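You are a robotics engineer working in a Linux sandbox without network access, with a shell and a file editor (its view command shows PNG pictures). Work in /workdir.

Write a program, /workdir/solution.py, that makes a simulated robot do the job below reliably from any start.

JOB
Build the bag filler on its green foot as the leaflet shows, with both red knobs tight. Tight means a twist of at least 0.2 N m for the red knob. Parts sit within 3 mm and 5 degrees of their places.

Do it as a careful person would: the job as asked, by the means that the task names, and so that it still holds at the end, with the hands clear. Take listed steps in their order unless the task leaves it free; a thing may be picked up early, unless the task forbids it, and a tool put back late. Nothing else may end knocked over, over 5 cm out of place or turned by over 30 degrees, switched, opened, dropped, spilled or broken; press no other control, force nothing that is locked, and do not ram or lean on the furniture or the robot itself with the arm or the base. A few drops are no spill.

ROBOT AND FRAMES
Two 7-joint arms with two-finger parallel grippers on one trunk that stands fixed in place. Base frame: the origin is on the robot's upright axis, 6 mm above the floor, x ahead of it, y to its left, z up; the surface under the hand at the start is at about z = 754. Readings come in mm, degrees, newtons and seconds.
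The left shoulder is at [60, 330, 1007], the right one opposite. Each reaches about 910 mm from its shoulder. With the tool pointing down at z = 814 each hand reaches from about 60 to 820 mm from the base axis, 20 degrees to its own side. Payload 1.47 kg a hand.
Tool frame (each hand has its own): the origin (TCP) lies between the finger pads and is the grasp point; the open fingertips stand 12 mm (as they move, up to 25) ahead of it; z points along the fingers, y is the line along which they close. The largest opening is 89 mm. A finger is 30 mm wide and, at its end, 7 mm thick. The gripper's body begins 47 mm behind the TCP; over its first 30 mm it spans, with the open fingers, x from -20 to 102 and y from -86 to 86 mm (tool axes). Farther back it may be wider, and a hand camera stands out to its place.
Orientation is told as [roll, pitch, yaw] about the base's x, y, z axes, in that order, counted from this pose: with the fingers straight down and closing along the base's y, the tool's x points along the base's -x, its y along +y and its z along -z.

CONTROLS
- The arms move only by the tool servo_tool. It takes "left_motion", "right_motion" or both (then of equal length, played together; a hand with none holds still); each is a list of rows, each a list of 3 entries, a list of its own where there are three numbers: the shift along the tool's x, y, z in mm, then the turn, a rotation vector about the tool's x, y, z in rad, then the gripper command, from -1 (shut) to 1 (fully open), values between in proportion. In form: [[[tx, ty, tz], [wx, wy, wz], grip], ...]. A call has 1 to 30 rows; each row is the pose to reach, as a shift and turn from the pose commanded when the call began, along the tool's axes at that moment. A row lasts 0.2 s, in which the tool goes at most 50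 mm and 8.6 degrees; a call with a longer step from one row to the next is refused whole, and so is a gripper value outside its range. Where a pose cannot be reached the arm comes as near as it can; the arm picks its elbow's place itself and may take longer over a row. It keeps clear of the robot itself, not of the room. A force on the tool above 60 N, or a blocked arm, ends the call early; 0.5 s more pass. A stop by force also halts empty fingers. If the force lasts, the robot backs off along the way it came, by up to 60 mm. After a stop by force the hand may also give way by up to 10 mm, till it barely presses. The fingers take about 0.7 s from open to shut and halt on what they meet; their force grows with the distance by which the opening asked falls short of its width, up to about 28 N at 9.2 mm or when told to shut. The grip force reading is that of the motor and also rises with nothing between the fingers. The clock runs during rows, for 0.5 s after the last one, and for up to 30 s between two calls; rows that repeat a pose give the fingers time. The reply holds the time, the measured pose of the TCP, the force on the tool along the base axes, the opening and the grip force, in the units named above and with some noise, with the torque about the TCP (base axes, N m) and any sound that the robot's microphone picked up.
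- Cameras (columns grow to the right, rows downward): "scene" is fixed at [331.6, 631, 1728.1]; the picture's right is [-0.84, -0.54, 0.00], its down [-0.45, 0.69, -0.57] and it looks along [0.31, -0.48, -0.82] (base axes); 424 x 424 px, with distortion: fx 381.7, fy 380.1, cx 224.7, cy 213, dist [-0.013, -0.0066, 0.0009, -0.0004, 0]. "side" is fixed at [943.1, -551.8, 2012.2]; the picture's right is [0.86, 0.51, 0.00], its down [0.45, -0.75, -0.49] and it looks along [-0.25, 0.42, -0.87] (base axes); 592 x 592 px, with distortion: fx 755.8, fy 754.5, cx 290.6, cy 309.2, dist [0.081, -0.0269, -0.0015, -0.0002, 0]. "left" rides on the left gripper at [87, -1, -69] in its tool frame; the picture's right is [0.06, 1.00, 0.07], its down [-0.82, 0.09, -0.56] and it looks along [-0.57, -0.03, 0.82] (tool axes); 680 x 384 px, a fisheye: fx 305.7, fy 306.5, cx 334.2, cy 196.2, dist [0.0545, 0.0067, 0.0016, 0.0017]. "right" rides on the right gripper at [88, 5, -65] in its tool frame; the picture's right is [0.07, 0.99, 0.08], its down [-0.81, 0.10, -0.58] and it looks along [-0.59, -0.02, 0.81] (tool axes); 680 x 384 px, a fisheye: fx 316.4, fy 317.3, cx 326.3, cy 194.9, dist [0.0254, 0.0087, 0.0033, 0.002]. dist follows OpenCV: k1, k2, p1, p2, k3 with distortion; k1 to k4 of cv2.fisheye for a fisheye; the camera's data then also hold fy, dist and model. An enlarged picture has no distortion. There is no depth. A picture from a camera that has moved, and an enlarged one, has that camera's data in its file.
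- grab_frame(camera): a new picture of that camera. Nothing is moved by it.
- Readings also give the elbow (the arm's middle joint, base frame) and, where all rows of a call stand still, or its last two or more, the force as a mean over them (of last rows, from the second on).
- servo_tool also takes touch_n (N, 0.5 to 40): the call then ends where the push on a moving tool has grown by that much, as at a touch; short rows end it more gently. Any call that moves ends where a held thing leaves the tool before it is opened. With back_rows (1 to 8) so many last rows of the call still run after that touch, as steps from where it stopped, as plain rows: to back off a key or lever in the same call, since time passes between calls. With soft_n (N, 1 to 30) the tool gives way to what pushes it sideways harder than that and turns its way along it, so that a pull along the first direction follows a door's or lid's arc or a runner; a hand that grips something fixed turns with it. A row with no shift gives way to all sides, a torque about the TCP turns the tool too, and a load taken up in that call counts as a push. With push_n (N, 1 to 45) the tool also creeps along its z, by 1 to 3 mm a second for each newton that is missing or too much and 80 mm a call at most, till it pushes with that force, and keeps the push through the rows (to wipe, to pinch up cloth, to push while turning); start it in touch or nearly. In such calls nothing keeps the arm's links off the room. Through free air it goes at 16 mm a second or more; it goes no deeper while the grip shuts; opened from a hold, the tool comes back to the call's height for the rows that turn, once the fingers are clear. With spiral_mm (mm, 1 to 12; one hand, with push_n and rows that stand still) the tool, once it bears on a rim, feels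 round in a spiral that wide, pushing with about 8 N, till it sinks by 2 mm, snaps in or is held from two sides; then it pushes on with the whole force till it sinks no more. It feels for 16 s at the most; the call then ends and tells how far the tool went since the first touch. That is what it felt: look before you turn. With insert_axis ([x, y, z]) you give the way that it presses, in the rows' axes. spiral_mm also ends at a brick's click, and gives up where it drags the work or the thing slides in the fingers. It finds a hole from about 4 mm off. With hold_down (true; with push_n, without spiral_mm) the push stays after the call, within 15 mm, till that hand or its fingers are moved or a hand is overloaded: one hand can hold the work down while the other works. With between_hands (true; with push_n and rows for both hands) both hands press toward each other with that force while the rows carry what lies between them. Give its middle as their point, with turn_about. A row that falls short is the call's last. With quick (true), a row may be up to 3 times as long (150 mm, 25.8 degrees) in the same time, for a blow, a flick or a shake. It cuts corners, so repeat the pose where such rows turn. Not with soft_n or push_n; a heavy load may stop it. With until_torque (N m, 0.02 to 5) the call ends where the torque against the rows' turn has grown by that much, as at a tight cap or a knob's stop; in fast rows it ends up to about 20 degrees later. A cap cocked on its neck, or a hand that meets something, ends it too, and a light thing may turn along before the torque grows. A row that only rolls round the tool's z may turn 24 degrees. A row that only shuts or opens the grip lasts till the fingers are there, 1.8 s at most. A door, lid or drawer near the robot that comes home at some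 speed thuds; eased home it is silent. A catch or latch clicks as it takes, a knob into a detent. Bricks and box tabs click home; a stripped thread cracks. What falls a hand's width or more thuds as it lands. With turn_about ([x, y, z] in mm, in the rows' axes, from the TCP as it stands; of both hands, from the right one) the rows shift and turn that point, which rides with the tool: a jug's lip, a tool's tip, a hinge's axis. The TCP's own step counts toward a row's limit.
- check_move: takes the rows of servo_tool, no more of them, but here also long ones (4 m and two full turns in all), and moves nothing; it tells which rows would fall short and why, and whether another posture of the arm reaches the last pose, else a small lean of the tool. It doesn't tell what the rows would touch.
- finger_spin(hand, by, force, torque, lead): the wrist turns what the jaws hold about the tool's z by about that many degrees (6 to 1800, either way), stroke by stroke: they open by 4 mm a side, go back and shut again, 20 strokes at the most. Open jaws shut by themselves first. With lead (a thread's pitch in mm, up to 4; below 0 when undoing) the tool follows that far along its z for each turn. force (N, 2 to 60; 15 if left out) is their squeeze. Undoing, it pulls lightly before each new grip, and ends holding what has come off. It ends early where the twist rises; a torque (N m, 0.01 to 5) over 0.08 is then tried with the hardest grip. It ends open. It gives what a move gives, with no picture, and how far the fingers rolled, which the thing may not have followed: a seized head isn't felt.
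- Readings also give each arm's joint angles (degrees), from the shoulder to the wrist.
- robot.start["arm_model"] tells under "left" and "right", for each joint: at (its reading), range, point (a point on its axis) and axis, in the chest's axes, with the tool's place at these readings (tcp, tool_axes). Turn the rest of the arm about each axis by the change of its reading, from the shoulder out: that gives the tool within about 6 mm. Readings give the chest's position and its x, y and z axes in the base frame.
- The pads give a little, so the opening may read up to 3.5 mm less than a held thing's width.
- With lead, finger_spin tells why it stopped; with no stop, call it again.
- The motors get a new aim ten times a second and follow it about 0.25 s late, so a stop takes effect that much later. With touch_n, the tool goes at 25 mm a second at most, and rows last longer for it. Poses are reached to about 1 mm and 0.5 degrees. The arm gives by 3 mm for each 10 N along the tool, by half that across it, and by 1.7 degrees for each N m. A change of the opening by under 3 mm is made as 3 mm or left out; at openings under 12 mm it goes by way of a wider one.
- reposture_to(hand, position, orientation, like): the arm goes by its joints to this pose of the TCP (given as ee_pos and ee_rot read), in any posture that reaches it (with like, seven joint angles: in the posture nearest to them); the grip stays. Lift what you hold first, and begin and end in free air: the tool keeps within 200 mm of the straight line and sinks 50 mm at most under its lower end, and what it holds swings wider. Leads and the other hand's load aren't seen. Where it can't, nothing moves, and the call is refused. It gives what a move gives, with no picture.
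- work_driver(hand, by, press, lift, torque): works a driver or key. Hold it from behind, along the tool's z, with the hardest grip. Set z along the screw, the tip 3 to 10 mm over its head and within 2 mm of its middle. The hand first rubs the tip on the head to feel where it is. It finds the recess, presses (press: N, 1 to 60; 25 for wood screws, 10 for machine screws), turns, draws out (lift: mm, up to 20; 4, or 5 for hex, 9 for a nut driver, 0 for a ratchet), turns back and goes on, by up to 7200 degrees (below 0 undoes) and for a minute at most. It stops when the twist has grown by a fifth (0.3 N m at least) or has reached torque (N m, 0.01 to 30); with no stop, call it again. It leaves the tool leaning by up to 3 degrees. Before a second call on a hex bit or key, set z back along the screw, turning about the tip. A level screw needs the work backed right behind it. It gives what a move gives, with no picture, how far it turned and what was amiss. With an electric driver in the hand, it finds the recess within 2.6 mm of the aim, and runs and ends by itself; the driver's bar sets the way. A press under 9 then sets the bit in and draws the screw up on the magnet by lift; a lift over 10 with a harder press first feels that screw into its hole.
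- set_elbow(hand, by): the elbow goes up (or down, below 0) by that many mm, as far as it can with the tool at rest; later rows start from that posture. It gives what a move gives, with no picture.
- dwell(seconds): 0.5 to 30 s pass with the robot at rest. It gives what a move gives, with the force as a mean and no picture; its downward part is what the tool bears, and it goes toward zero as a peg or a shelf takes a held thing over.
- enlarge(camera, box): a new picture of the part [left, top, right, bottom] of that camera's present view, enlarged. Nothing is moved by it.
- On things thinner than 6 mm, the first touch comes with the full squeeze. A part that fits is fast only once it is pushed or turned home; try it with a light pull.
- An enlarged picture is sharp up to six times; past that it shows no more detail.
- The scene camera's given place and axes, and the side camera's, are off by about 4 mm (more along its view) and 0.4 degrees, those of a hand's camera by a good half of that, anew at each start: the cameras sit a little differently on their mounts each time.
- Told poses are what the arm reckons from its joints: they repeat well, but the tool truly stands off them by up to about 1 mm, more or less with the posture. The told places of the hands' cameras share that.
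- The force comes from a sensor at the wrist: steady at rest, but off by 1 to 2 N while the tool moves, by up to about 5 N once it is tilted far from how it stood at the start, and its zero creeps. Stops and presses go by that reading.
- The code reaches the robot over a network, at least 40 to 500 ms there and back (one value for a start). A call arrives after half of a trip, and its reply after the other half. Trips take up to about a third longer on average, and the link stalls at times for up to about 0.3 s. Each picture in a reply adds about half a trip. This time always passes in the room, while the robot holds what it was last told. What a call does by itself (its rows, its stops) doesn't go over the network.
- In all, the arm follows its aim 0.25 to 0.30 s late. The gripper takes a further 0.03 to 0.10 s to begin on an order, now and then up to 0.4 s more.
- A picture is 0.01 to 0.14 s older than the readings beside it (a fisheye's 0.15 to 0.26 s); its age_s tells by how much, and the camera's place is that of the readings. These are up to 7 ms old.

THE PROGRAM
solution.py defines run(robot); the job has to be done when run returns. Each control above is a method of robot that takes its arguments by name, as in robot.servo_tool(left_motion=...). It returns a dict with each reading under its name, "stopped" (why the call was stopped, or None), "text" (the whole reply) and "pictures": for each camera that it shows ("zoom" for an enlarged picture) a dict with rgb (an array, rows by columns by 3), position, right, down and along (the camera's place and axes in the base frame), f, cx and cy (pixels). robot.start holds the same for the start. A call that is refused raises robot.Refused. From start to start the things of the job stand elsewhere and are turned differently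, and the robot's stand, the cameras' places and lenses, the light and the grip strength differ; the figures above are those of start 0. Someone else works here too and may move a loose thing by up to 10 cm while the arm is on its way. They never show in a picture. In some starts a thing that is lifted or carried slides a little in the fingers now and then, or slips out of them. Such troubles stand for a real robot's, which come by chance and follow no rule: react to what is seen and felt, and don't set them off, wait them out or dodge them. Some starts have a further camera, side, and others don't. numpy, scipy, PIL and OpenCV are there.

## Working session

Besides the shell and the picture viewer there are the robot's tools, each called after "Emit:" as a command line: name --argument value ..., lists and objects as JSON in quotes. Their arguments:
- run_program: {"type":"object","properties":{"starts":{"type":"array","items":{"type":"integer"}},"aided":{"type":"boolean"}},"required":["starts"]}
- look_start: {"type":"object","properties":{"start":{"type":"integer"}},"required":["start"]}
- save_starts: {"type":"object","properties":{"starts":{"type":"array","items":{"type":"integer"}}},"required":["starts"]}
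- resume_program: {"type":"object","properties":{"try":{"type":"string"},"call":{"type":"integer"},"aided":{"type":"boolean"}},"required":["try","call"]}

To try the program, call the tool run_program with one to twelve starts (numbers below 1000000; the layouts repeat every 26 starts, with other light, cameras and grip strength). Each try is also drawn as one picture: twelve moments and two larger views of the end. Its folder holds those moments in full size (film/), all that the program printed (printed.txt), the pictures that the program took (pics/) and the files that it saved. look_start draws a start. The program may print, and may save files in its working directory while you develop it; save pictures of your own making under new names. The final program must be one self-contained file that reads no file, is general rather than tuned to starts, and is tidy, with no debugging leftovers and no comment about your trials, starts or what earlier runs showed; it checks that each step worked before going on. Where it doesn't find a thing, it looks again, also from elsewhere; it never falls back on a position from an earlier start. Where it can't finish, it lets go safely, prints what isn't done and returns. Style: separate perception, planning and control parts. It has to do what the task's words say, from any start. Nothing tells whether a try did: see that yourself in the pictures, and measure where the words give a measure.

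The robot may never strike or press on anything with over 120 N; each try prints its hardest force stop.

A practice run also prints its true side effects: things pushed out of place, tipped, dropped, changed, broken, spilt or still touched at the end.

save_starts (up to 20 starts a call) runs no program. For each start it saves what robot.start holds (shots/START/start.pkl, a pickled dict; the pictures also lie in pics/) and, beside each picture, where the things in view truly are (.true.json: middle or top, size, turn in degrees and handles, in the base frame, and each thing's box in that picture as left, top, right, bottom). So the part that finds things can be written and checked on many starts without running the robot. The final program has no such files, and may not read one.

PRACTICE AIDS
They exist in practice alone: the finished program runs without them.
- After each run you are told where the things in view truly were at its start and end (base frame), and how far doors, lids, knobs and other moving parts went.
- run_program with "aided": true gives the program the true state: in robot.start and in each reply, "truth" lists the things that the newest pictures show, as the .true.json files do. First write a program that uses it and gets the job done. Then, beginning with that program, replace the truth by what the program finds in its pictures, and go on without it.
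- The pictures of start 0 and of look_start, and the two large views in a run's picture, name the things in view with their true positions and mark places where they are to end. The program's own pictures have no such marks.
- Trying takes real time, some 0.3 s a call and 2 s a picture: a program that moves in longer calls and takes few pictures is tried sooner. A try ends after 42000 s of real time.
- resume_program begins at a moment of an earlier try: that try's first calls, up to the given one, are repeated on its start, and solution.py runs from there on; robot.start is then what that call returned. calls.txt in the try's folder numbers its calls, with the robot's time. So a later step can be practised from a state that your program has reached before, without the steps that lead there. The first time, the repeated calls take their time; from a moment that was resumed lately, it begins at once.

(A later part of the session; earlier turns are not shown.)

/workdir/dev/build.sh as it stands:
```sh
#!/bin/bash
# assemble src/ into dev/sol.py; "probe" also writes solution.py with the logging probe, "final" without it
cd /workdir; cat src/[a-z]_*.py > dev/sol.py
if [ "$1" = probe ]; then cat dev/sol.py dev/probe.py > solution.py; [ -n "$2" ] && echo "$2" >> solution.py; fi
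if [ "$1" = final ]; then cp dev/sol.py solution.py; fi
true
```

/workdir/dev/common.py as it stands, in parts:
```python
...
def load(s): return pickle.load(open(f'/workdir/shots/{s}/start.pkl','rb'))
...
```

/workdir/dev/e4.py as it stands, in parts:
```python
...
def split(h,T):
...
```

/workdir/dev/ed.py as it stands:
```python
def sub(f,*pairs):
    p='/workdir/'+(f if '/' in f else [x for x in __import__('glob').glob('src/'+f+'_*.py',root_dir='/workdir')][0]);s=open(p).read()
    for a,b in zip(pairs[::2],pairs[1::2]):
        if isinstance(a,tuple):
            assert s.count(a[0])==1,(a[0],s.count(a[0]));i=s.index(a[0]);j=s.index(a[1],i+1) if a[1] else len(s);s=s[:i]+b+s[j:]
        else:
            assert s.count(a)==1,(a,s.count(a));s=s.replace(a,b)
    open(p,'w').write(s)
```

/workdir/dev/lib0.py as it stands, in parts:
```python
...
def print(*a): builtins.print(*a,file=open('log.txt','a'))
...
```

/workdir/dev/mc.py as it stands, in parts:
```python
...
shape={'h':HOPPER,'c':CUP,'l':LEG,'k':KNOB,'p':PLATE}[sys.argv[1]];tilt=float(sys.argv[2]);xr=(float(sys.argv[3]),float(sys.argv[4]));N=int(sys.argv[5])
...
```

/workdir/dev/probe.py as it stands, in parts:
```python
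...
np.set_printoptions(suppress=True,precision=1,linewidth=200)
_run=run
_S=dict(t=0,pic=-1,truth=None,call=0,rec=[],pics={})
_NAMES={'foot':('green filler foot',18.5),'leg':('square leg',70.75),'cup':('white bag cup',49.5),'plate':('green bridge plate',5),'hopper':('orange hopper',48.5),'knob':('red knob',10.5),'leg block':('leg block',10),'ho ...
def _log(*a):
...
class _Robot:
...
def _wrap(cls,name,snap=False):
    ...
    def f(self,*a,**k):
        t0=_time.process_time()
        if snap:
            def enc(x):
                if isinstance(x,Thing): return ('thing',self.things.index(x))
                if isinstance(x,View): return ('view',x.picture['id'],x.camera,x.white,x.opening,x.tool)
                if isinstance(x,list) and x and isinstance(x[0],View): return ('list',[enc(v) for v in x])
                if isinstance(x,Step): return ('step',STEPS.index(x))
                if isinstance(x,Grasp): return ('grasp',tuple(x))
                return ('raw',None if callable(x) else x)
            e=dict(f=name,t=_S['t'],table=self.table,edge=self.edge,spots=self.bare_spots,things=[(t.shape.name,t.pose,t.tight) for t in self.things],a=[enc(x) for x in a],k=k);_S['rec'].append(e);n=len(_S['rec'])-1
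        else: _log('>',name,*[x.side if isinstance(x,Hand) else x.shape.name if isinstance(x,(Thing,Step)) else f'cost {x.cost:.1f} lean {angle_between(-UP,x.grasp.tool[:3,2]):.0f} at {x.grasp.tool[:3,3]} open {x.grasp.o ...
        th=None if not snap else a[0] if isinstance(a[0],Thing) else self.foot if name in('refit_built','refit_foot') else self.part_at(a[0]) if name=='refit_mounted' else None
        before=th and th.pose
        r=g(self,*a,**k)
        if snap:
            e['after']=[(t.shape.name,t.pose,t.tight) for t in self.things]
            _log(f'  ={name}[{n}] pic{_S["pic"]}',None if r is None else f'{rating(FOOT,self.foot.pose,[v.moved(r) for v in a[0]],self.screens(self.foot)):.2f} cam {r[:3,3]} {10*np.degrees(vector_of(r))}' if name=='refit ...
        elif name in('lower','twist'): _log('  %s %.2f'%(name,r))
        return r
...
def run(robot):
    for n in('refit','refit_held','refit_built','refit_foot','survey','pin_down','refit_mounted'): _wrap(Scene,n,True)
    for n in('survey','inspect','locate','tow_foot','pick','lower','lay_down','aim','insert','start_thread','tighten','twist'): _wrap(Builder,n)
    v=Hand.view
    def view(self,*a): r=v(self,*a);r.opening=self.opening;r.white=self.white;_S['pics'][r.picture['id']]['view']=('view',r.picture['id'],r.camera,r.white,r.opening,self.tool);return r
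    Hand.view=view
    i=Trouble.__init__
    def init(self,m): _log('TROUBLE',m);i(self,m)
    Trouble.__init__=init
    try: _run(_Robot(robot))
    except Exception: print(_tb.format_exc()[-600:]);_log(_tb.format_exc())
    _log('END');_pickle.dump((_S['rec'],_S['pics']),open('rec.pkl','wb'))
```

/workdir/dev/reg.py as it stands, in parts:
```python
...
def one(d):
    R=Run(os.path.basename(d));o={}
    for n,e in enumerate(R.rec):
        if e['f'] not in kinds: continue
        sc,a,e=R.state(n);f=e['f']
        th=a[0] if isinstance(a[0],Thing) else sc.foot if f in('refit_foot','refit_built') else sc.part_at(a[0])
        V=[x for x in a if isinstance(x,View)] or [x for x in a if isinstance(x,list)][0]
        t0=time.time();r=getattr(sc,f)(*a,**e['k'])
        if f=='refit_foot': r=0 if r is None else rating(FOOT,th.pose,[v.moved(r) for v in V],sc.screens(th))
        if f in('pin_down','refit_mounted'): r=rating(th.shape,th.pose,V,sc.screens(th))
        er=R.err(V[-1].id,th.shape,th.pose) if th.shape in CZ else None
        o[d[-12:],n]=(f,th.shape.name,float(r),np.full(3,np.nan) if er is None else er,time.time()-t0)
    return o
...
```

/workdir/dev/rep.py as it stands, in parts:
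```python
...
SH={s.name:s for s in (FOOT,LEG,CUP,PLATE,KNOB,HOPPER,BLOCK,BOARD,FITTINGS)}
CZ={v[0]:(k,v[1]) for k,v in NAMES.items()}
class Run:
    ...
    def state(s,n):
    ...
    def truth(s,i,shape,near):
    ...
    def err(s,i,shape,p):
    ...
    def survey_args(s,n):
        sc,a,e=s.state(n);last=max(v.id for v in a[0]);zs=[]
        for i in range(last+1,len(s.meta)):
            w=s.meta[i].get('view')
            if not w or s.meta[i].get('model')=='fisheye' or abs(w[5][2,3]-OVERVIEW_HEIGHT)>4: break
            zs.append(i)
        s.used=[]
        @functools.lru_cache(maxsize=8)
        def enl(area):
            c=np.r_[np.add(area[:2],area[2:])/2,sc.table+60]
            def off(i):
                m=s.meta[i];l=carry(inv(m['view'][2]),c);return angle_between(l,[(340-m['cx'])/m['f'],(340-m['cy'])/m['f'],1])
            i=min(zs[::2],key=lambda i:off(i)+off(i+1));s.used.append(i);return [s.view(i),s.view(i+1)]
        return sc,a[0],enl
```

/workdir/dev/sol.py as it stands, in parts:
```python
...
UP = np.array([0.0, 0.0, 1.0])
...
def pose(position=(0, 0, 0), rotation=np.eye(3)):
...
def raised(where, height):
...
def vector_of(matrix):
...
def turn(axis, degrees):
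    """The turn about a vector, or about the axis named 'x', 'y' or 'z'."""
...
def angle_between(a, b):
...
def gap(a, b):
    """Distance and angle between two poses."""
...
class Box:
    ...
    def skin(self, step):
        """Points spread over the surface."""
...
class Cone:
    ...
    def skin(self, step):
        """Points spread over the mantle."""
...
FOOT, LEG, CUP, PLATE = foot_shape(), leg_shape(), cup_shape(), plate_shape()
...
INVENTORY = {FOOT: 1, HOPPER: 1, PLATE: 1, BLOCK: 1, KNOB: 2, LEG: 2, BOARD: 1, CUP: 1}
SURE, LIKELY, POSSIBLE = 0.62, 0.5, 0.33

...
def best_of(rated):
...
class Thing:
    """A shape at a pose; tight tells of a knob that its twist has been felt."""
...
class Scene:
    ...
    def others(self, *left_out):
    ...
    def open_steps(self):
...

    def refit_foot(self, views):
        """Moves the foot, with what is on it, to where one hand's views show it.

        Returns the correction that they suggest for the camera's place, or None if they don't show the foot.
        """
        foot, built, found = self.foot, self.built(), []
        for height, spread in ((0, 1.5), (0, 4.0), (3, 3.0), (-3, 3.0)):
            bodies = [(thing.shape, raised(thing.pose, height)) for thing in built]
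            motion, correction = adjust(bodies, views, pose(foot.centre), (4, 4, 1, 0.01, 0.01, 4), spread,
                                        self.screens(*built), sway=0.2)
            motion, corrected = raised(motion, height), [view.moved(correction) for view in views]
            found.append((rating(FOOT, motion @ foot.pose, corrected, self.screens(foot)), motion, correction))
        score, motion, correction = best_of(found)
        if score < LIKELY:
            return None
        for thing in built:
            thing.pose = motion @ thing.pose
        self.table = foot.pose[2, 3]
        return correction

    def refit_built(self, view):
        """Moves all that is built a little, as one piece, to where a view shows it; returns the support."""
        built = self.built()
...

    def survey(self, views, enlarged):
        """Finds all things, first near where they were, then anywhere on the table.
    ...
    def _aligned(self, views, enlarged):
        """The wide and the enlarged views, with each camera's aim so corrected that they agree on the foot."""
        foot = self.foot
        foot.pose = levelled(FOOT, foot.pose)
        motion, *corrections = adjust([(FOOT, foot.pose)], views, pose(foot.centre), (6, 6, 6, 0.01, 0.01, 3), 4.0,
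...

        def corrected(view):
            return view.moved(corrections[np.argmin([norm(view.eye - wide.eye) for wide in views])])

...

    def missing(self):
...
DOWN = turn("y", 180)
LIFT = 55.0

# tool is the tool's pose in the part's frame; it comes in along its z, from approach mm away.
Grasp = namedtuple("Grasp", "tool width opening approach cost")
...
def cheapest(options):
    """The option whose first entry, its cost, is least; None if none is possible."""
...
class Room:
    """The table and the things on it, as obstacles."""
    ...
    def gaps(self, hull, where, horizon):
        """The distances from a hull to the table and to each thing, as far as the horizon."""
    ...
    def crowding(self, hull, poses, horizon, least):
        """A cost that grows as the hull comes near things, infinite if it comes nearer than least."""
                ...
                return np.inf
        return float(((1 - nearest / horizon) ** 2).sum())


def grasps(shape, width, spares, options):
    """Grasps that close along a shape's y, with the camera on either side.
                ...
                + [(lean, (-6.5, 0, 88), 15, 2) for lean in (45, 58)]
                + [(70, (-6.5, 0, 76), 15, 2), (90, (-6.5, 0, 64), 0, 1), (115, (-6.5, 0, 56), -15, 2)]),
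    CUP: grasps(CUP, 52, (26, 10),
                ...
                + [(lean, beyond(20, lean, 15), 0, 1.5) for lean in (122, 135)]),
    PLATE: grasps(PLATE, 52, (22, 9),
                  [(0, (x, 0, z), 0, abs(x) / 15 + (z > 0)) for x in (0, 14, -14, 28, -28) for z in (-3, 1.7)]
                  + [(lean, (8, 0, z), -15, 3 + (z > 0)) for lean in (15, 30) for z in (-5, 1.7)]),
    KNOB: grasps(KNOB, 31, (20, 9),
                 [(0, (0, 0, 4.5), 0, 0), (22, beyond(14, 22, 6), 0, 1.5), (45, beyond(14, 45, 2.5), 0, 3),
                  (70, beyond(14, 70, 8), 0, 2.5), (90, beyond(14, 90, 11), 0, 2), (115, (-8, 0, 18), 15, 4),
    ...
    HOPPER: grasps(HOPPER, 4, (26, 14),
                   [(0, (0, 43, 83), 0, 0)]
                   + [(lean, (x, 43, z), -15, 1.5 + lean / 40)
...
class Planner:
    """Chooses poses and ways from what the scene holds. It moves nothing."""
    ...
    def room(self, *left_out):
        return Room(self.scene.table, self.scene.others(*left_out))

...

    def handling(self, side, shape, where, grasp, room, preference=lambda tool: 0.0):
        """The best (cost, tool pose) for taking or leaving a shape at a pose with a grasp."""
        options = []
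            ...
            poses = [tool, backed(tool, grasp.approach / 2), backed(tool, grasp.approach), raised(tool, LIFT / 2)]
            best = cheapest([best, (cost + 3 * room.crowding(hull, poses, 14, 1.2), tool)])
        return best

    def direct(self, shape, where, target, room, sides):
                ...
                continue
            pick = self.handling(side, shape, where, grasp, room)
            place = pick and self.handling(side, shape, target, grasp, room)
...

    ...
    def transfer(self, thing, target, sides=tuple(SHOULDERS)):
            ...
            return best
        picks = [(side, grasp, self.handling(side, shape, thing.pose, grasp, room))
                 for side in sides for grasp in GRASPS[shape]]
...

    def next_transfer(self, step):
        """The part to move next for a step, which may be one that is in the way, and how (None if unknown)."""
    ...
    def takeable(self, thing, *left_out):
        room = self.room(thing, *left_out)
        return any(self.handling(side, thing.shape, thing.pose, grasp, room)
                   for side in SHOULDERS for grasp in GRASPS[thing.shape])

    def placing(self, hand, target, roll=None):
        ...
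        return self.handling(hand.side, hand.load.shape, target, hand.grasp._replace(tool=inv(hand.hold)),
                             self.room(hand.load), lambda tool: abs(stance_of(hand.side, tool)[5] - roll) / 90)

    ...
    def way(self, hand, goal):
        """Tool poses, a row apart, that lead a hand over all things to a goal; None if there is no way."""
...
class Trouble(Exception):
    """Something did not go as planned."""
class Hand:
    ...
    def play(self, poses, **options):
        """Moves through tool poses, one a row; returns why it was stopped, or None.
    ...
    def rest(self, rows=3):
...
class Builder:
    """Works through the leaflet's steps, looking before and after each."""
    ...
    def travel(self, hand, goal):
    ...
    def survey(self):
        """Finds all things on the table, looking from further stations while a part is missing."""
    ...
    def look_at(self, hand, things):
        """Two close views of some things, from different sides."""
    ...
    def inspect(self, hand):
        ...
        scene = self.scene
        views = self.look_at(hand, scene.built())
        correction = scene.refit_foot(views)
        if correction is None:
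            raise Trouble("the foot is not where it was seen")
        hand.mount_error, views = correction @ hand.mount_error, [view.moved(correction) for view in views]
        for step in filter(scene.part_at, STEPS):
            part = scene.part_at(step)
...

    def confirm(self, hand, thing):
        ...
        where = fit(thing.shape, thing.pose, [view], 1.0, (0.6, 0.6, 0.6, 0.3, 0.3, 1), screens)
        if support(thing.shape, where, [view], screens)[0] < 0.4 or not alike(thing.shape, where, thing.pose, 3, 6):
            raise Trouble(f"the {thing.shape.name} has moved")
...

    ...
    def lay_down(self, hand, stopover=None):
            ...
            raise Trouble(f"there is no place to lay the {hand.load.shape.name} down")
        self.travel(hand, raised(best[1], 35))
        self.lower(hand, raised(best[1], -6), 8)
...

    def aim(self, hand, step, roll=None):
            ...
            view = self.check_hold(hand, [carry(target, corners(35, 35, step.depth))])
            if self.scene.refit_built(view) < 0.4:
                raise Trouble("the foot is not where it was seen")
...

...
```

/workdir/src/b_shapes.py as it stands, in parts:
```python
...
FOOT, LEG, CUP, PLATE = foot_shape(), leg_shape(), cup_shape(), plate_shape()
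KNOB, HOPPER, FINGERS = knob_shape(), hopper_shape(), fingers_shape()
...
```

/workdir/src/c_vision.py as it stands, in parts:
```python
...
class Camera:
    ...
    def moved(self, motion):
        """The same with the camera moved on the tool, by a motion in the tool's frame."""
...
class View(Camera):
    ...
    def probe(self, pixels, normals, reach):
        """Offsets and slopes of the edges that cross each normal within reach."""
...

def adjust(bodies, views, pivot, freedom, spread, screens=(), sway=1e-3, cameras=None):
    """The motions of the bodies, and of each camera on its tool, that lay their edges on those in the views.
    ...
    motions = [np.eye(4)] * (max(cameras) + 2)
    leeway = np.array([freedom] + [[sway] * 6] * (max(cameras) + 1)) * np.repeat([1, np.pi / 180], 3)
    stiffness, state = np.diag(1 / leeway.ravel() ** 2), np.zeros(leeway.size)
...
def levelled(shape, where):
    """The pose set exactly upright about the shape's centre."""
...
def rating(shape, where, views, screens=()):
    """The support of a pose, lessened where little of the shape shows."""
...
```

View /workdir/dev/z.jpg

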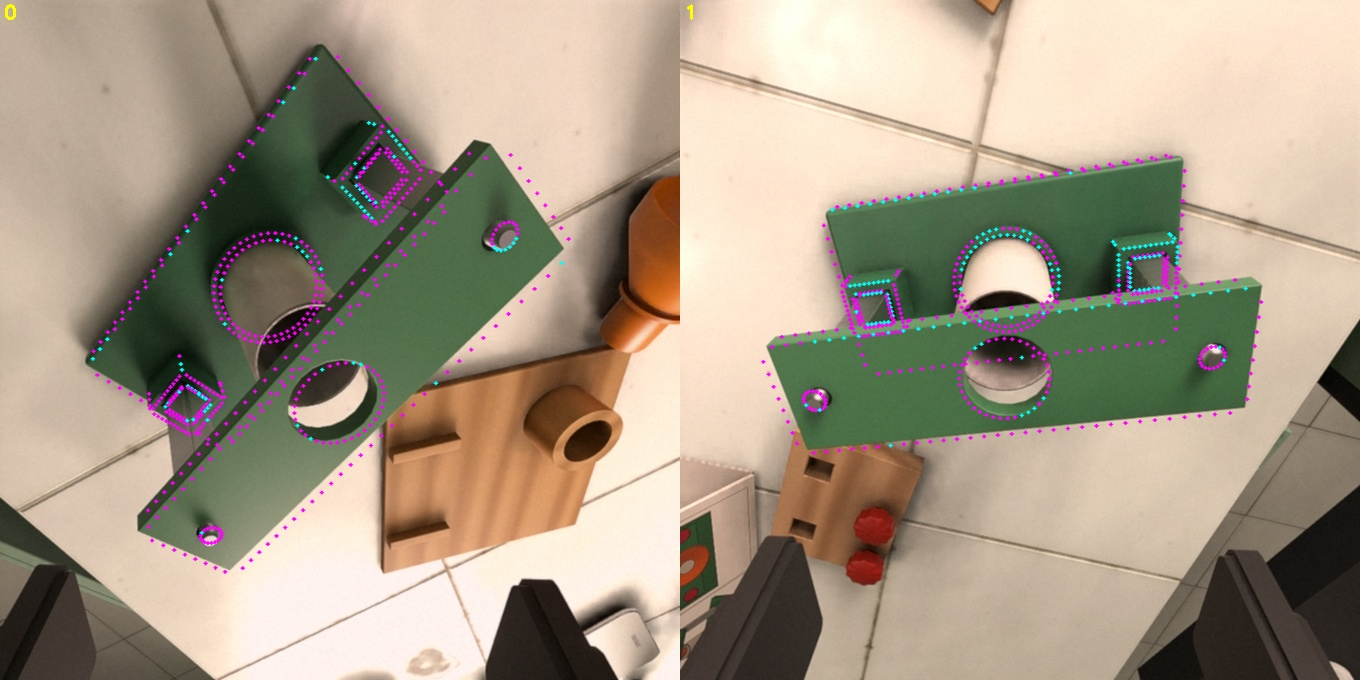

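```bash
cd /workdir/dev; cat > k4.py <<'E'
import pickle,numpy as np,itertools
np.set_printoptions(suppress=True,precision=1)
O=pickle.load(open('reg_sol_old.pkl','rb'));N=pickle.load(open('reg_sol.pkl','rb'))
for k,v in O.items():
    if v[0]=='refit_foot' and (np.linalg.norm(v[3])>2 or N[k][2]<0.6): print(k,round(v[2],2),v[3],round(N[k][2],2),N[k][3])
E
python k4.py; V=1 W=120 ./lg 015_start128 0 300 | grep -B1 -e refit_foot -e "refit_held.*knob" | grep -v "^--" | sed -e 's/cam.*tilt//' -e 's/F \[.*w//' -e 's/{.*}//' | paste - - | cut -c1-200
```

```text
('/014_start16', 77) 0.67 [-0.5  0.9 -1.2] 0.58 [-0.3  0.4 -1.2]
('/014_start24', 53) 0.67 [-0.4  0.1 -1.3] 0.56 [-0.  -0.6 -1.5]
('/014_start24', 77) 0.68 [-1.2 -0.5 -1.6] 0.68 [-1.1 -0.5 -1.5]
('s/014_start8', 4) 0.0 [  3.5 -16.7  -1.7] 0.0 [  3.5 -16.7  -1.7]
('s/014_start8', 17) 0.87 [ 1.5  0.8 -1.2] 0.86 [ 1.5  0.8 -1. ]
('s/014_start8', 51) 0.8 [ 1.8 -0.4  1.2] 0.81 [ 1.8 -0.2  0.9]
('015_start105', 46) 0.66 [ 0.6  0.2 -0.4] 0.58 [ 1.  -0.1 -0.3]
('015_start107', 71) 0.7 [-0.4  0.3 -0.4] 0.53 [-0.2  1.1 -0.8]
('015_start107', 85) 0.7 [-0.4  0.1 -0.6] 0.58 [-0.8 -0.9 -0.1]
('015_start128', 43) 0.52 [-1.   2.5 -2.5] 0.0 [-0.8  0.1 -1. ]
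('015_start128', 51) 0.55 [ 0.4  3.2 -3.5] 0.53 [-0.2  3.5 -2.9]
('015_start128', 62) 0.56 [ 0.4  2.9 -3.5] 0.0 [-1.1  4.  -3.6]
('015_start128', 74) 0.55 [ 0.3  3.  -4.2] 0.56 [ 0.2  3.  -3.4]
('015_start128', 86) 0.54 [ 0.5  3.  -4.6] 0.56 [ 0.5  3.1 -4.1]
('015_start128', 99) 0.55 [ 0.5  2.8 -4.9] 0.55 [ 0.6  2.9 -4.6]
('015_start128', 111) 0.54 [ 0.6  2.8 -5.2] 0.54 [ 0.6  2.8 -5.2]
221s #77 . l 22 [662.0 112.6 944.9] [0.0 0.0 90.0]  88.9 J [-39. 82. -51.] 	221s #78 =refit_foot[3] pic47 0.77  0.0 err [0.5 0.8 
255s #93 . l 2 [585.5 58.2 950.2] [-0.1 0.2 -137.3]  88.9 J [-20. 71. 82.] 	255s #94 =refit_foot[4] pic50 0.81  0.0 err [0.5 1.4 
321s #122 . l 7 [585.1 58.8 1025.2] [0.3 0.0 82.7]  88.9 J [-30. 86. -53.] 	321s #123 =refit_foot[12] pic58 0.80  0.0 err [0.5 1.6 0
400s #155 . r 7 [547.1 29.5 1019.4] [14.3 5.2 -72.8]  88.9 J [-11. 56. -63.] 	400s #156 =refit_foot[21] pic66 0.70  0.0 err [-1. -0.1 
468s #185 . r 21 [584.3 57.6 1023.7] [0.0 -0.1 -143.7]  88.9 J [-16. 92. 7.] 	468s #186 =refit_foot[32] pic74 0.68  0.0 err [-0.8 0.1
542s #216 . l 2 [584.9 57.0 1024.0] [0.3 -0.2 117.8]  88.9 J [13. 82. -43.] 	542s #217 =refit_foot[43] pic82 0.52  0.0 err [-1. 2.5
598s #237 . l 2 [584.2 60.8 1021.2] [0.3 0.3 117.8]  88.9 J [33. 86. -54.] 	598s #238 =refit_foot[51] pic90 0.55  0.0 err [0.4 3.2 -3.
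626s #250 . l 13  [584.5 279.8 863.7] [0.2 0.0 -132.7]  29.1 J [54. 70.	626s #251 =refit_held[59] pic94 1.0 0s knob@[584.4 280.2 844. ] tilt 0.0 err [-0.6 2.2 -3. ] (0) moved 0.6 0.2
632s #252 . l 23 [651.2 106.4 962.1] [0.0 0.1 -72.1]  29.1 J [60. 94. 102.] 	632s #253 =refit_held[60] pic95 0.97 0s knob@[650.9 106.2 942.8] tilt 0.4 err [-0.1 2.2 -3.2] (0) moved 0.5 0.2
803s #281 . l 2 [583.6 60.9 1032.5] [0.0 0.2 117.9]  88.4 J [44. 93. -59.] 	803s #282 =refit_foot[62] pic97 0.56  0.0 err [0.4 2.9 -3
```

```bash
cd /workdir/dev; cat > e1.py <<'E'
from ed import sub
sub('c','sway=1e-3, cameras=None','sway=(1e-3, 1e-3), cameras=None',
'[[sway] * 6] * (max','[np.repeat(sway, 3)] * (max')
sub('d',('    def refit_foot(','    def refit_built('),'''    def _agreeing(self, where, views, spread):
        """The foot's pose near a given one, and a correction for each view that makes all agree on it.

        They disagree because an arm stands off its told pose, differently in each posture.
        """
        motion, *corrections = adjust([(FOOT, where)], views, where, (5, 5, 5, 0.01, 0.01, 3), spread,
                                      self.screens(self.foot), (0.7, 0.3), range(len(views)))
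        return motion @ where, corrections

    def refit_foot(self, views):
        """Moves the foot, with what is on it, to where one hand's views show it.

        Returns the correction that they suggest for the camera's place, and the views made to agree;
        None if they don't show the foot.
        """
        foot, built, screens, found = self.foot, self.built(), self.screens(self.foot), []
        for height, spread in ((0, 1.5), (0, 4.0), (3, 3.0), (-3, 3.0)):
            where = raised(foot.pose, height)
            motion, common = adjust([(FOOT, where)], views, where, (4, 4, 1, 0.01, 0.01, 4), spread, screens, (0.15, 0.2))
            agreeing = [view.moved(common) for view in views]
            where, corrections = self._agreeing(motion @ where, agreeing, 2.0)
            agreeing = [view.moved(correction) for view, correction in zip(agreeing, corrections)]
            found.append((rating(FOOT, where, agreeing, screens) - abs(height) / 100, where, common, agreeing))
        score, where, *result = best_of(found)
        if score < LIKELY:
            return None
        motion = where @ inv(foot.pose)
        for thing in built:
            thing.pose = motion @ thing.pose
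        self.table = foot.pose[2, 3]
        return result

''',
('''        foot = self.foot
        foot.pose = levelled(FOOT, foot.pose)''','''
        def corrected(view):'''),'''        self.foot.pose, corrections = self._agreeing(levelled(FOOT, self.foot.pose), views, 4.0)
''')
sub('f','''        views = self.look_at(hand, scene.built())
        correction = scene.refit_foot(views)
        if correction is None:
            raise Trouble("the foot is not where it was seen")
        hand.mount_error, views = correction @ hand.mount_error, [view.moved(correction) for view in views]
''','''        seen = scene.refit_foot(self.look_at(hand, scene.built()))
        if not seen:
            raise Trouble("the foot is not where it was seen")
        correction, views = seen
        hand.mount_error = correction @ hand.mount_error
''')
sub('dev/probe.py','''{rating(FOOT,self.foot.pose,[v.moved(r) for v in a[0]],self.screens(self.foot)):.2f} cam {r[:3,3]} {10*np.degrees(vector_of(r))}''','''{rating(FOOT,self.foot.pose,r[1],self.screens(self.foot)):.2f} cam {r[0][:3,3]} {10*np.degrees(vector_of(r[0]))}''')
sub('dev/reg.py','[v.moved(r) for v in V]','r[1] if isinstance(r,list) else [v.moved(r) for v in V]')
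E
python e1.py; ./build.sh; python reg.py 014,015 refit_foot; sed -i 's/N\[k\]\[2\]<0.6/N[k][2]<0.66/' k4.py; python k4.py
cat > sv.py <<'E'
from rep import *
from multiprocessing import Pool
import resource
np.set_printoptions(legacy='1.25')
def one(a):
    d,n=a;R=Run(os.path.basename(d));sc,V,enl=R.survey_args(n);t0=time.time();sc.survey(V,enl)
    def er(t):
        e=[norm(R.err(v.id,t.shape,t.pose)) for v in V if R.truth(v.id,t.shape,t.pose)];return f'{min(e):.0f}' if e else '?'
    return f'{d[-12:]} {n} {time.time()-t0:.0f}s {len(R.used)} {resource.getrusage(0).ru_maxrss//1024}MB '+' '.join(t.shape.name[:1]+t.shape.name[-1]+er(t) for t in sc.things if t.shape in CZ)+' '+str([s.name for s in sc.missing()] or '')
if __name__=='__main__':
    J=[]
    for p in sys.argv[1].split(','):
        for d in sorted(glob.glob('/workdir/runs/'+p+'*')):
            if os.path.exists(d+'/rec.pkl'): J+=[(d,n) for n,e in enumerate(Run(os.path.basename(d)).rec) if e['f']=='survey'][:int(sys.argv[2])]
    for o in Pool(2).imap(one,J): print(o,flush=True)
E
sed -i 's/lru_cache(maxsize=8)/lru_cache(maxsize=None)/' rep.py; python sv.py 012,014,015 1
```

```text
refit_foot foot 129 score [0.55 0.67 0.77] err [1.  1.8 5.4] bad [0.] t 0.7 ('015_start128', 74)
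('/014_start24', 77) 0.68 [-1.2 -0.5 -1.6] 0.68 [-0.8 -0.2 -1.6]
('s/014_start8', 4) 0.0 [  3.5 -16.7  -1.7] 0.0 [  3.5 -16.7  -1.7]
('s/014_start8', 17) 0.87 [ 1.5  0.8 -1.2] 0.88 [ 0.9 -0.  -1. ]
('s/014_start8', 51) 0.8 [ 1.8 -0.4  1.2] 0.82 [ 1.9 -0.8  1.3]
('s/014_start8', 62) 0.63 [ 1.6  0.  -0.1] 0.64 [ 1.2  0.4 -1.3]
('s/014_start8', 73) 0.66 [ 1.3 -0.2 -0.6] 0.66 [ 1.3  0.3 -1. ]
('s/014_start8', 85) 0.65 [ 1.3 -0.1 -0.7] 0.66 [ 1.3  0.3 -0.9]
('015_start105', 46) 0.66 [ 0.6  0.2 -0.4] 0.65 [ 0.3  0.1 -0.4]
('015_start105', 91) 0.64 [ 0.5  0.2 -0.2] 0.62 [ 0.2  0.5 -0.6]
('015_start128', 43) 0.52 [-1.   2.5 -2.5] 0.56 [-0.8  2.5 -3.9]
('015_start128', 51) 0.55 [ 0.4  3.2 -3.5] 0.55 [-0.3  3.4 -3.4]
('015_start128', 62) 0.56 [ 0.4  2.9 -3.5] 0.56 [-0.1  3.3 -3.4]
('015_start128', 74) 0.55 [ 0.3  3.  -4.2] 0.55 [-0.4  3.4 -3.3]
('015_start128', 86) 0.54 [ 0.5  3.  -4.6] 0.55 [-0.2  3.6 -3.5]
('015_start128', 99) 0.55 [ 0.5  2.8 -4.9] 0.56 [-0.1  3.3 -3.7]
('015_start128', 111) 0.54 [ 0.6  2.8 -5.2] 0.56 [ 0.1  3.4 -4.3]
s/012_start0 0 33s 11 282MB ft1 hr2 pe1 lk1 kb1 kb1 lg2 lg2 hd1 cp1 
/012_start10 0 30s 8 278MB ft2 hr2 pe2 lk2 kb2 kb1 lg1 lg2 hd2 cp1 
/012_start16 0 28s 3 278MB ft3 hr3 pe5 lk3 kb3 kb3 lg2 lg2 hd2 cp4 
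s/012_start5 0 23s 3 282MB ft2 hr3 pe2 lk2 kb2 kb2 lg2 lg1 hd4 cp3 
s/012_start7 0 32s 8 282MB ft1 hr1 pe1 lk3 kb2 kb1 lg2 lg2 hd2 cp5 
/014_start13 0 27s 2 278MB ft1 hr2 pe1 lk2 kb1 kb1 lg2 lg2 hd1 cp1 
/014_start16 0 26s 3 278MB ft3 hr3 pe4 lk3 kb3 kb2 lg2 lg1 hd2 cp4 
/014_start24 0 23s 4 282MB ft3 hr2 pe2 lk3 kb3 kb4 lg3 lg1 hd1 cp1 
s/014_start4 0 27s 2 282MB ft2 hr2 pe1 lk1 kb1 kb1 lg1 lg1 hd2 cp1 
s/014_start5 0 23s 3 278MB ft2 hr3 pe3 lk2 kb2 kb1 lg2 lg1 hd4 cp3 
s/014_start8 0 29s 8 279MB ft2 hr2 pe2 lk2 kb2 kb2 lg2 lg1 hd1 cp4 
015_start105 0 19s 2 282MB ft2 hr1 pe2 lk2 kb3 kb2 lg1 lg1 hd1 cp2 
015_start107 0 20s 2 282MB ft1 hr2 pe2 lk1 kb2 kb1 lg1 lg1 hd2 cp1 
015_start110 0 20s 2 279MB ft1 hr2 pe2 lk2 kb1 kb1 lg1 lg2 hd1 cp1 
015_start113 0 28s 3 282MB ft1 hr3 pe3 lk3 kb4 kb3 lg3 lg4 hd2 cp0 
015_start118 0 21s 2 279MB ft1 hr4 pe1 lk2 kb2 kb2 lg2 lg2 hd1 cp3 
015_start128 0 31s 4 282MB ft1 hr1 pe1 lk2 kb7 kb4 lg2 lg2 hd2 cp0 
```

```bash
cd /workdir/dev; cat > k5.py <<'E'
from rep import *
import sol; sol.LIKELY=0
from multiprocessing import Pool
def one(d):
    R=Run(d);o=[];rng=np.random.default_rng(len(d))
    for n,e in enumerate(R.rec):
        if e['f']!='refit_foot': continue
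        for k in range(2):
            sc,a,e=R.state(n);p0=sc.foot.pose;ang=rng.choice([0,180,90,270,rng.uniform(0,360)]);L=rng.uniform(5,25)
            m=pose(L*(p0@turn('z',ang))[:3,0])
            for t in sc.built(): t.pose=m@t.pose
            r=sc.refit_foot(a[0])
            if r: o.append((L,gap(sc.foot.pose,p0)[0],rating(FOOT,sc.foot.pose,r[1],sc.screens(sc.foot)),ang))
    return o
O=np.array(sum(Pool(2).map(one,['015_start128','014_start8','015_start105','014_start13']),[]))
bad=O[O[:,1]>5];print(len(O),len(bad),np.sort(bad[:,0]).round(),np.sort(bad[:,2]).round(2))
E
python k5.py
```

```text
92 33 [ 9. 12. 18. 19. 20. 20. 20. 21. 21. 22. 22. 22. 22. 22. 22. 22. 22. 22. 23. 23. 23. 23. 23. 23. 23. 24. 24. 24. 24. 24. 24. 24. 25.] [0.09 0.1  0.1  0.1  0.11 0.12 0.14 0.15 0.16 0.18 0.18 0.2  0.2  0.21 0.22 0.22 0.22 0.23 0.23 0.23 0.24 0.24 0.24 0.25 0.25 0.26 0.26 0.28 0.31 0.41 0.81 0.81 0.85]
```

```bash
cd /workdir/dev; python -c "import mujoco" 2>&1 | tail -1; grep -n "LEG_BODY\b.*=\|CUP_HEIGHT.*=" ../src/b_shapes.py | head -3; cat > e1.py <<'E'
from ed import sub
sub('d','SURE, LIKELY, POSSIBLE = 0.62, 0.5, 0.33','SURE, LIKELY, SHOWN, POSSIBLE = 0.62, 0.5, 0.42, 0.33  # ratings of a pose',
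'''        score, where, *result = best_of(found)
        if score < LIKELY:''','''        score, where, *result = best_of(found)
        if score < SHOWN:''')
sub('f','[0] < 0.4 or not alike','[0] < SHOWN or not alike','refit_built(view) < 0.4:','refit_built(view) < SHOWN:',
'''        self.travel(hand, raised(best[1], 35))''','''        self.travel(hand, raised(best[1], LIFT))''')
sub('e','''        return float(((1 - nearest / horizon) ** 2).sum())''','''        return float(((1 - nearest / horizon) ** 2).sum())''',
'''        return Room(self.scene.table, self.scene.others(*left_out))''',
'''        """The obstacles for a hand that deals with some things; the table is no higher than these lie."""
        lowest = [thing.skin[:, 2].min() for thing in left_out if thing]
        return Room(min([self.scene.table, *lowest]), self.scene.others(*left_out))''',
'''    def handling(self, side, shape, where, grasp, room, preference=lambda tool: 0.0):
        """The best (cost, tool pose) for taking or leaving a shape at a pose with a grasp."""''',
'''    def handling(self, side, shape, where, grasp, room, least=CLEAR, preference=lambda tool: 0.0):
        """The best (cost, tool pose) for taking or leaving a shape at a pose with a grasp, keeping a least gap."""''',
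'''            best = cheapest([best, (cost + 3 * room.crowding(hull, poses, 14, 1.2), tool)])''',
'''            cost += 3 * room.crowding(hull, poses, 14, least)
            if cost < np.inf:
                best = cheapest([best, (cost + 3 * (CLEAR - room.gaps(hull, tool, CLEAR).min()), tool)])''',
'''pick = self.handling(side, shape, where, grasp, room)''','''pick = self.handling(side, shape, where, grasp, room, GRAZING)''',
'''self.handling(side, shape, thing.pose, grasp, room))''','''self.handling(side, shape, thing.pose, grasp, room, GRAZING))''',
'''self.handling(side, thing.shape, thing.pose, grasp, room)''','''self.handling(side, thing.shape, thing.pose, grasp, room, GRAZING)''',
'''self.room(hand.load), lambda tool''','''self.room(hand.load), 0, lambda tool''',
'''LIFT = 55.0
''','''LIFT = 55.0
CLEAR, GRAZING = 1.0, -1.5  # least gaps between hand and things: as a rule, and when feeling for a part
''',
('''    PLATE: grasps(''','''    KNOB: grasps('''),'''    PLATE: grasps(PLATE, 52, (22, 9),
                  [(0, (x, 0, z), 0, abs(x) / 9 + (z + 6.5) / 2)
                   for x in (0, 14, -14, 28, -28, 50, -50) for z in (-6.5, -3, 1.2)]
                  + [(lean, (8, 0, z), -15, 2 + (z + 6.5) / 2) for lean in (15, 30, 45) for z in (-6.5, 1.2)]),
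''',
'''                + [(70, (-6.5, 0, 76), 15, 2), (90, (-6.5, 0, 64), 0, 1), (115, (-6.5, 0, 56), -15, 2)]),''',
'''                + [(70, (-6.5, 0, 76), 15, 2), (115, (-6.5, 0, 56), -15, 2), (135, (-6.5, 0, 50), -15, 3)]
                + [(90, (x, 0, z), 0, 4 + x / 2 + abs(z - 64) / 15) for z in (18, 40, 64, 88, 110) for x in (-6.5, -1)]),''',
'[(0, (0, 43, 83), 0, 0)]','[(0, (0, 43, 80), 0, 0)]')
E
python e1.py; ./build.sh; cat > p1.py <<'E'
from rep import *
for a in sys.argv[1:]:
    d,n=a.split(':');R=Run(d);sc,a,e=R.state(int(n))
    sc.things=[]
    for nm,p,t in e['after']: th=Thing(SH[nm],p);th.tight=t;sc.things.append(th)
    P=Planner(sc);t0=time.time();st=sc.open_steps()[0];th,p=P.next_transfer(st)
    print(d,n,st.name,th.shape.name,p and (round(p.cost,1),p.side,p.grasp.opening,round(angle_between(-UP,p.grasp.tool[:3,2])),p.grasp.tool[:3,3],p.stopover is not None),round(time.time()-t0))
E
./lg 015_start113 | grep "pin_down.*plate" | head -2; python p1.py 015_start110:59 015_start110:68 015_start110:45 015_start113:35 015_start113:46 014_start24:72; python mc.py l 90 500 850 40;  python mc.py p 0 500 850 40
```

```text
7:LEG_BODY, LEG_LENGTH = 124.0, 141.5
9:CUP_HEIGHT, SPOUT_LENGTH = 99.0, 35.0
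81:    edges += [uprights(8.85, 8.85, 0, LEG_BODY, step=5), circle(2.6, LEG_LENGTH)]
431s #165 =pin_down[35] pic62 1.0 0s plate@[531.6 -171.9 774.4] tilt 0.0 err [-0.4 0.1 -0.6] (0) moved 3.3 2.4
518s #200 =pin_down[46] pic74 1.0 0s plate@[486.8 -108. 761.4] tilt 11.1 err [-0.2 -0. -0.6] (11) moved 0.8 1.6
015_start110 59 bridge plate plate (np.float64(6.4), 'left', 74, 0, array([-0.  ,  0.  , 23.81]), False) 0
015_start110 68 bridge plate plate (np.float64(6.3), 'left', 74, 0, array([-0.  ,  0.  , 23.81]), False) 0
015_start110 45 bridge plate plate (np.float64(14.0), 'left', 61, 15, array([-0.64,  0.  , 19.22]), False) 0
015_start113 35 bridge plate plate (np.float64(3.0), 'left', 74, 0, array([-0.  ,  0.  , 16.11]), False) 0
015_start113 46 bridge plate plate (np.float64(15.0), 'right', 74, 0, array([28.  ,  0.  , 23.81]), False) 1
014_start24 72 hopper hopper (np.float64(15.3), 'right', 59, 90, array([20.29,  0.  , 16.  ]), True) 7
23 none 6 relay 12 maxtime 3
[(642, 2, 182), (718, -385, 315), (751, -203, 30), (799, 168, 94), (814, 143, 81), (846, -177, 284)]
23 none 8 relay 0 maxtime 0
[(781, -49, 75), (797, 90, 88), (799, -369, 289), (799, 168, 94), (814, 143, 81), (815, -35, 347), (816, -66, 155), (846, -177, 284)]
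```

```bash
cd /workdir/dev; cat > e1.py <<'E'
from ed import sub
sub('dev/probe.py','''    i=Trouble.__init__''','''    tr=Builder.travel;rng=np.random.default_rng(int(abs(robot.start['left_ee_pos'][0]*10)+robot.start['pictures']['scene']['rgb'].sum()%9973));left=dict(_DROPS)
    def travel(self,hand,goal):
        if hand.load and left.get(hand.load.shape.name,0)>0 and gap(hand.tool,goal)[0]>60:
            left[hand.load.shape.name]-=1;way=self.planner.way(hand,goal);k=int(rng.integers(1,len(way)-1));_log('DROP',hand.load.shape.name,k,len(way));self.station=None
            hand.play(way[:k]);hand.asked=hand.grasp.width+10;hand.play(way[k:k+3]);hand.asked=0;hand.rest(4)
        return tr(self,hand,goal)
    Builder.travel=travel
    i=Trouble.__init__''','_run=run\n','_run=run;_DROPS={}\n')
E
python e1.py; ./build.sh probe "MOST_TROUBLES=16;_DROPS=dict(leg=2,cup=1,plate=1,knob=2,hopper=1)"
```

```text
(no output)
```

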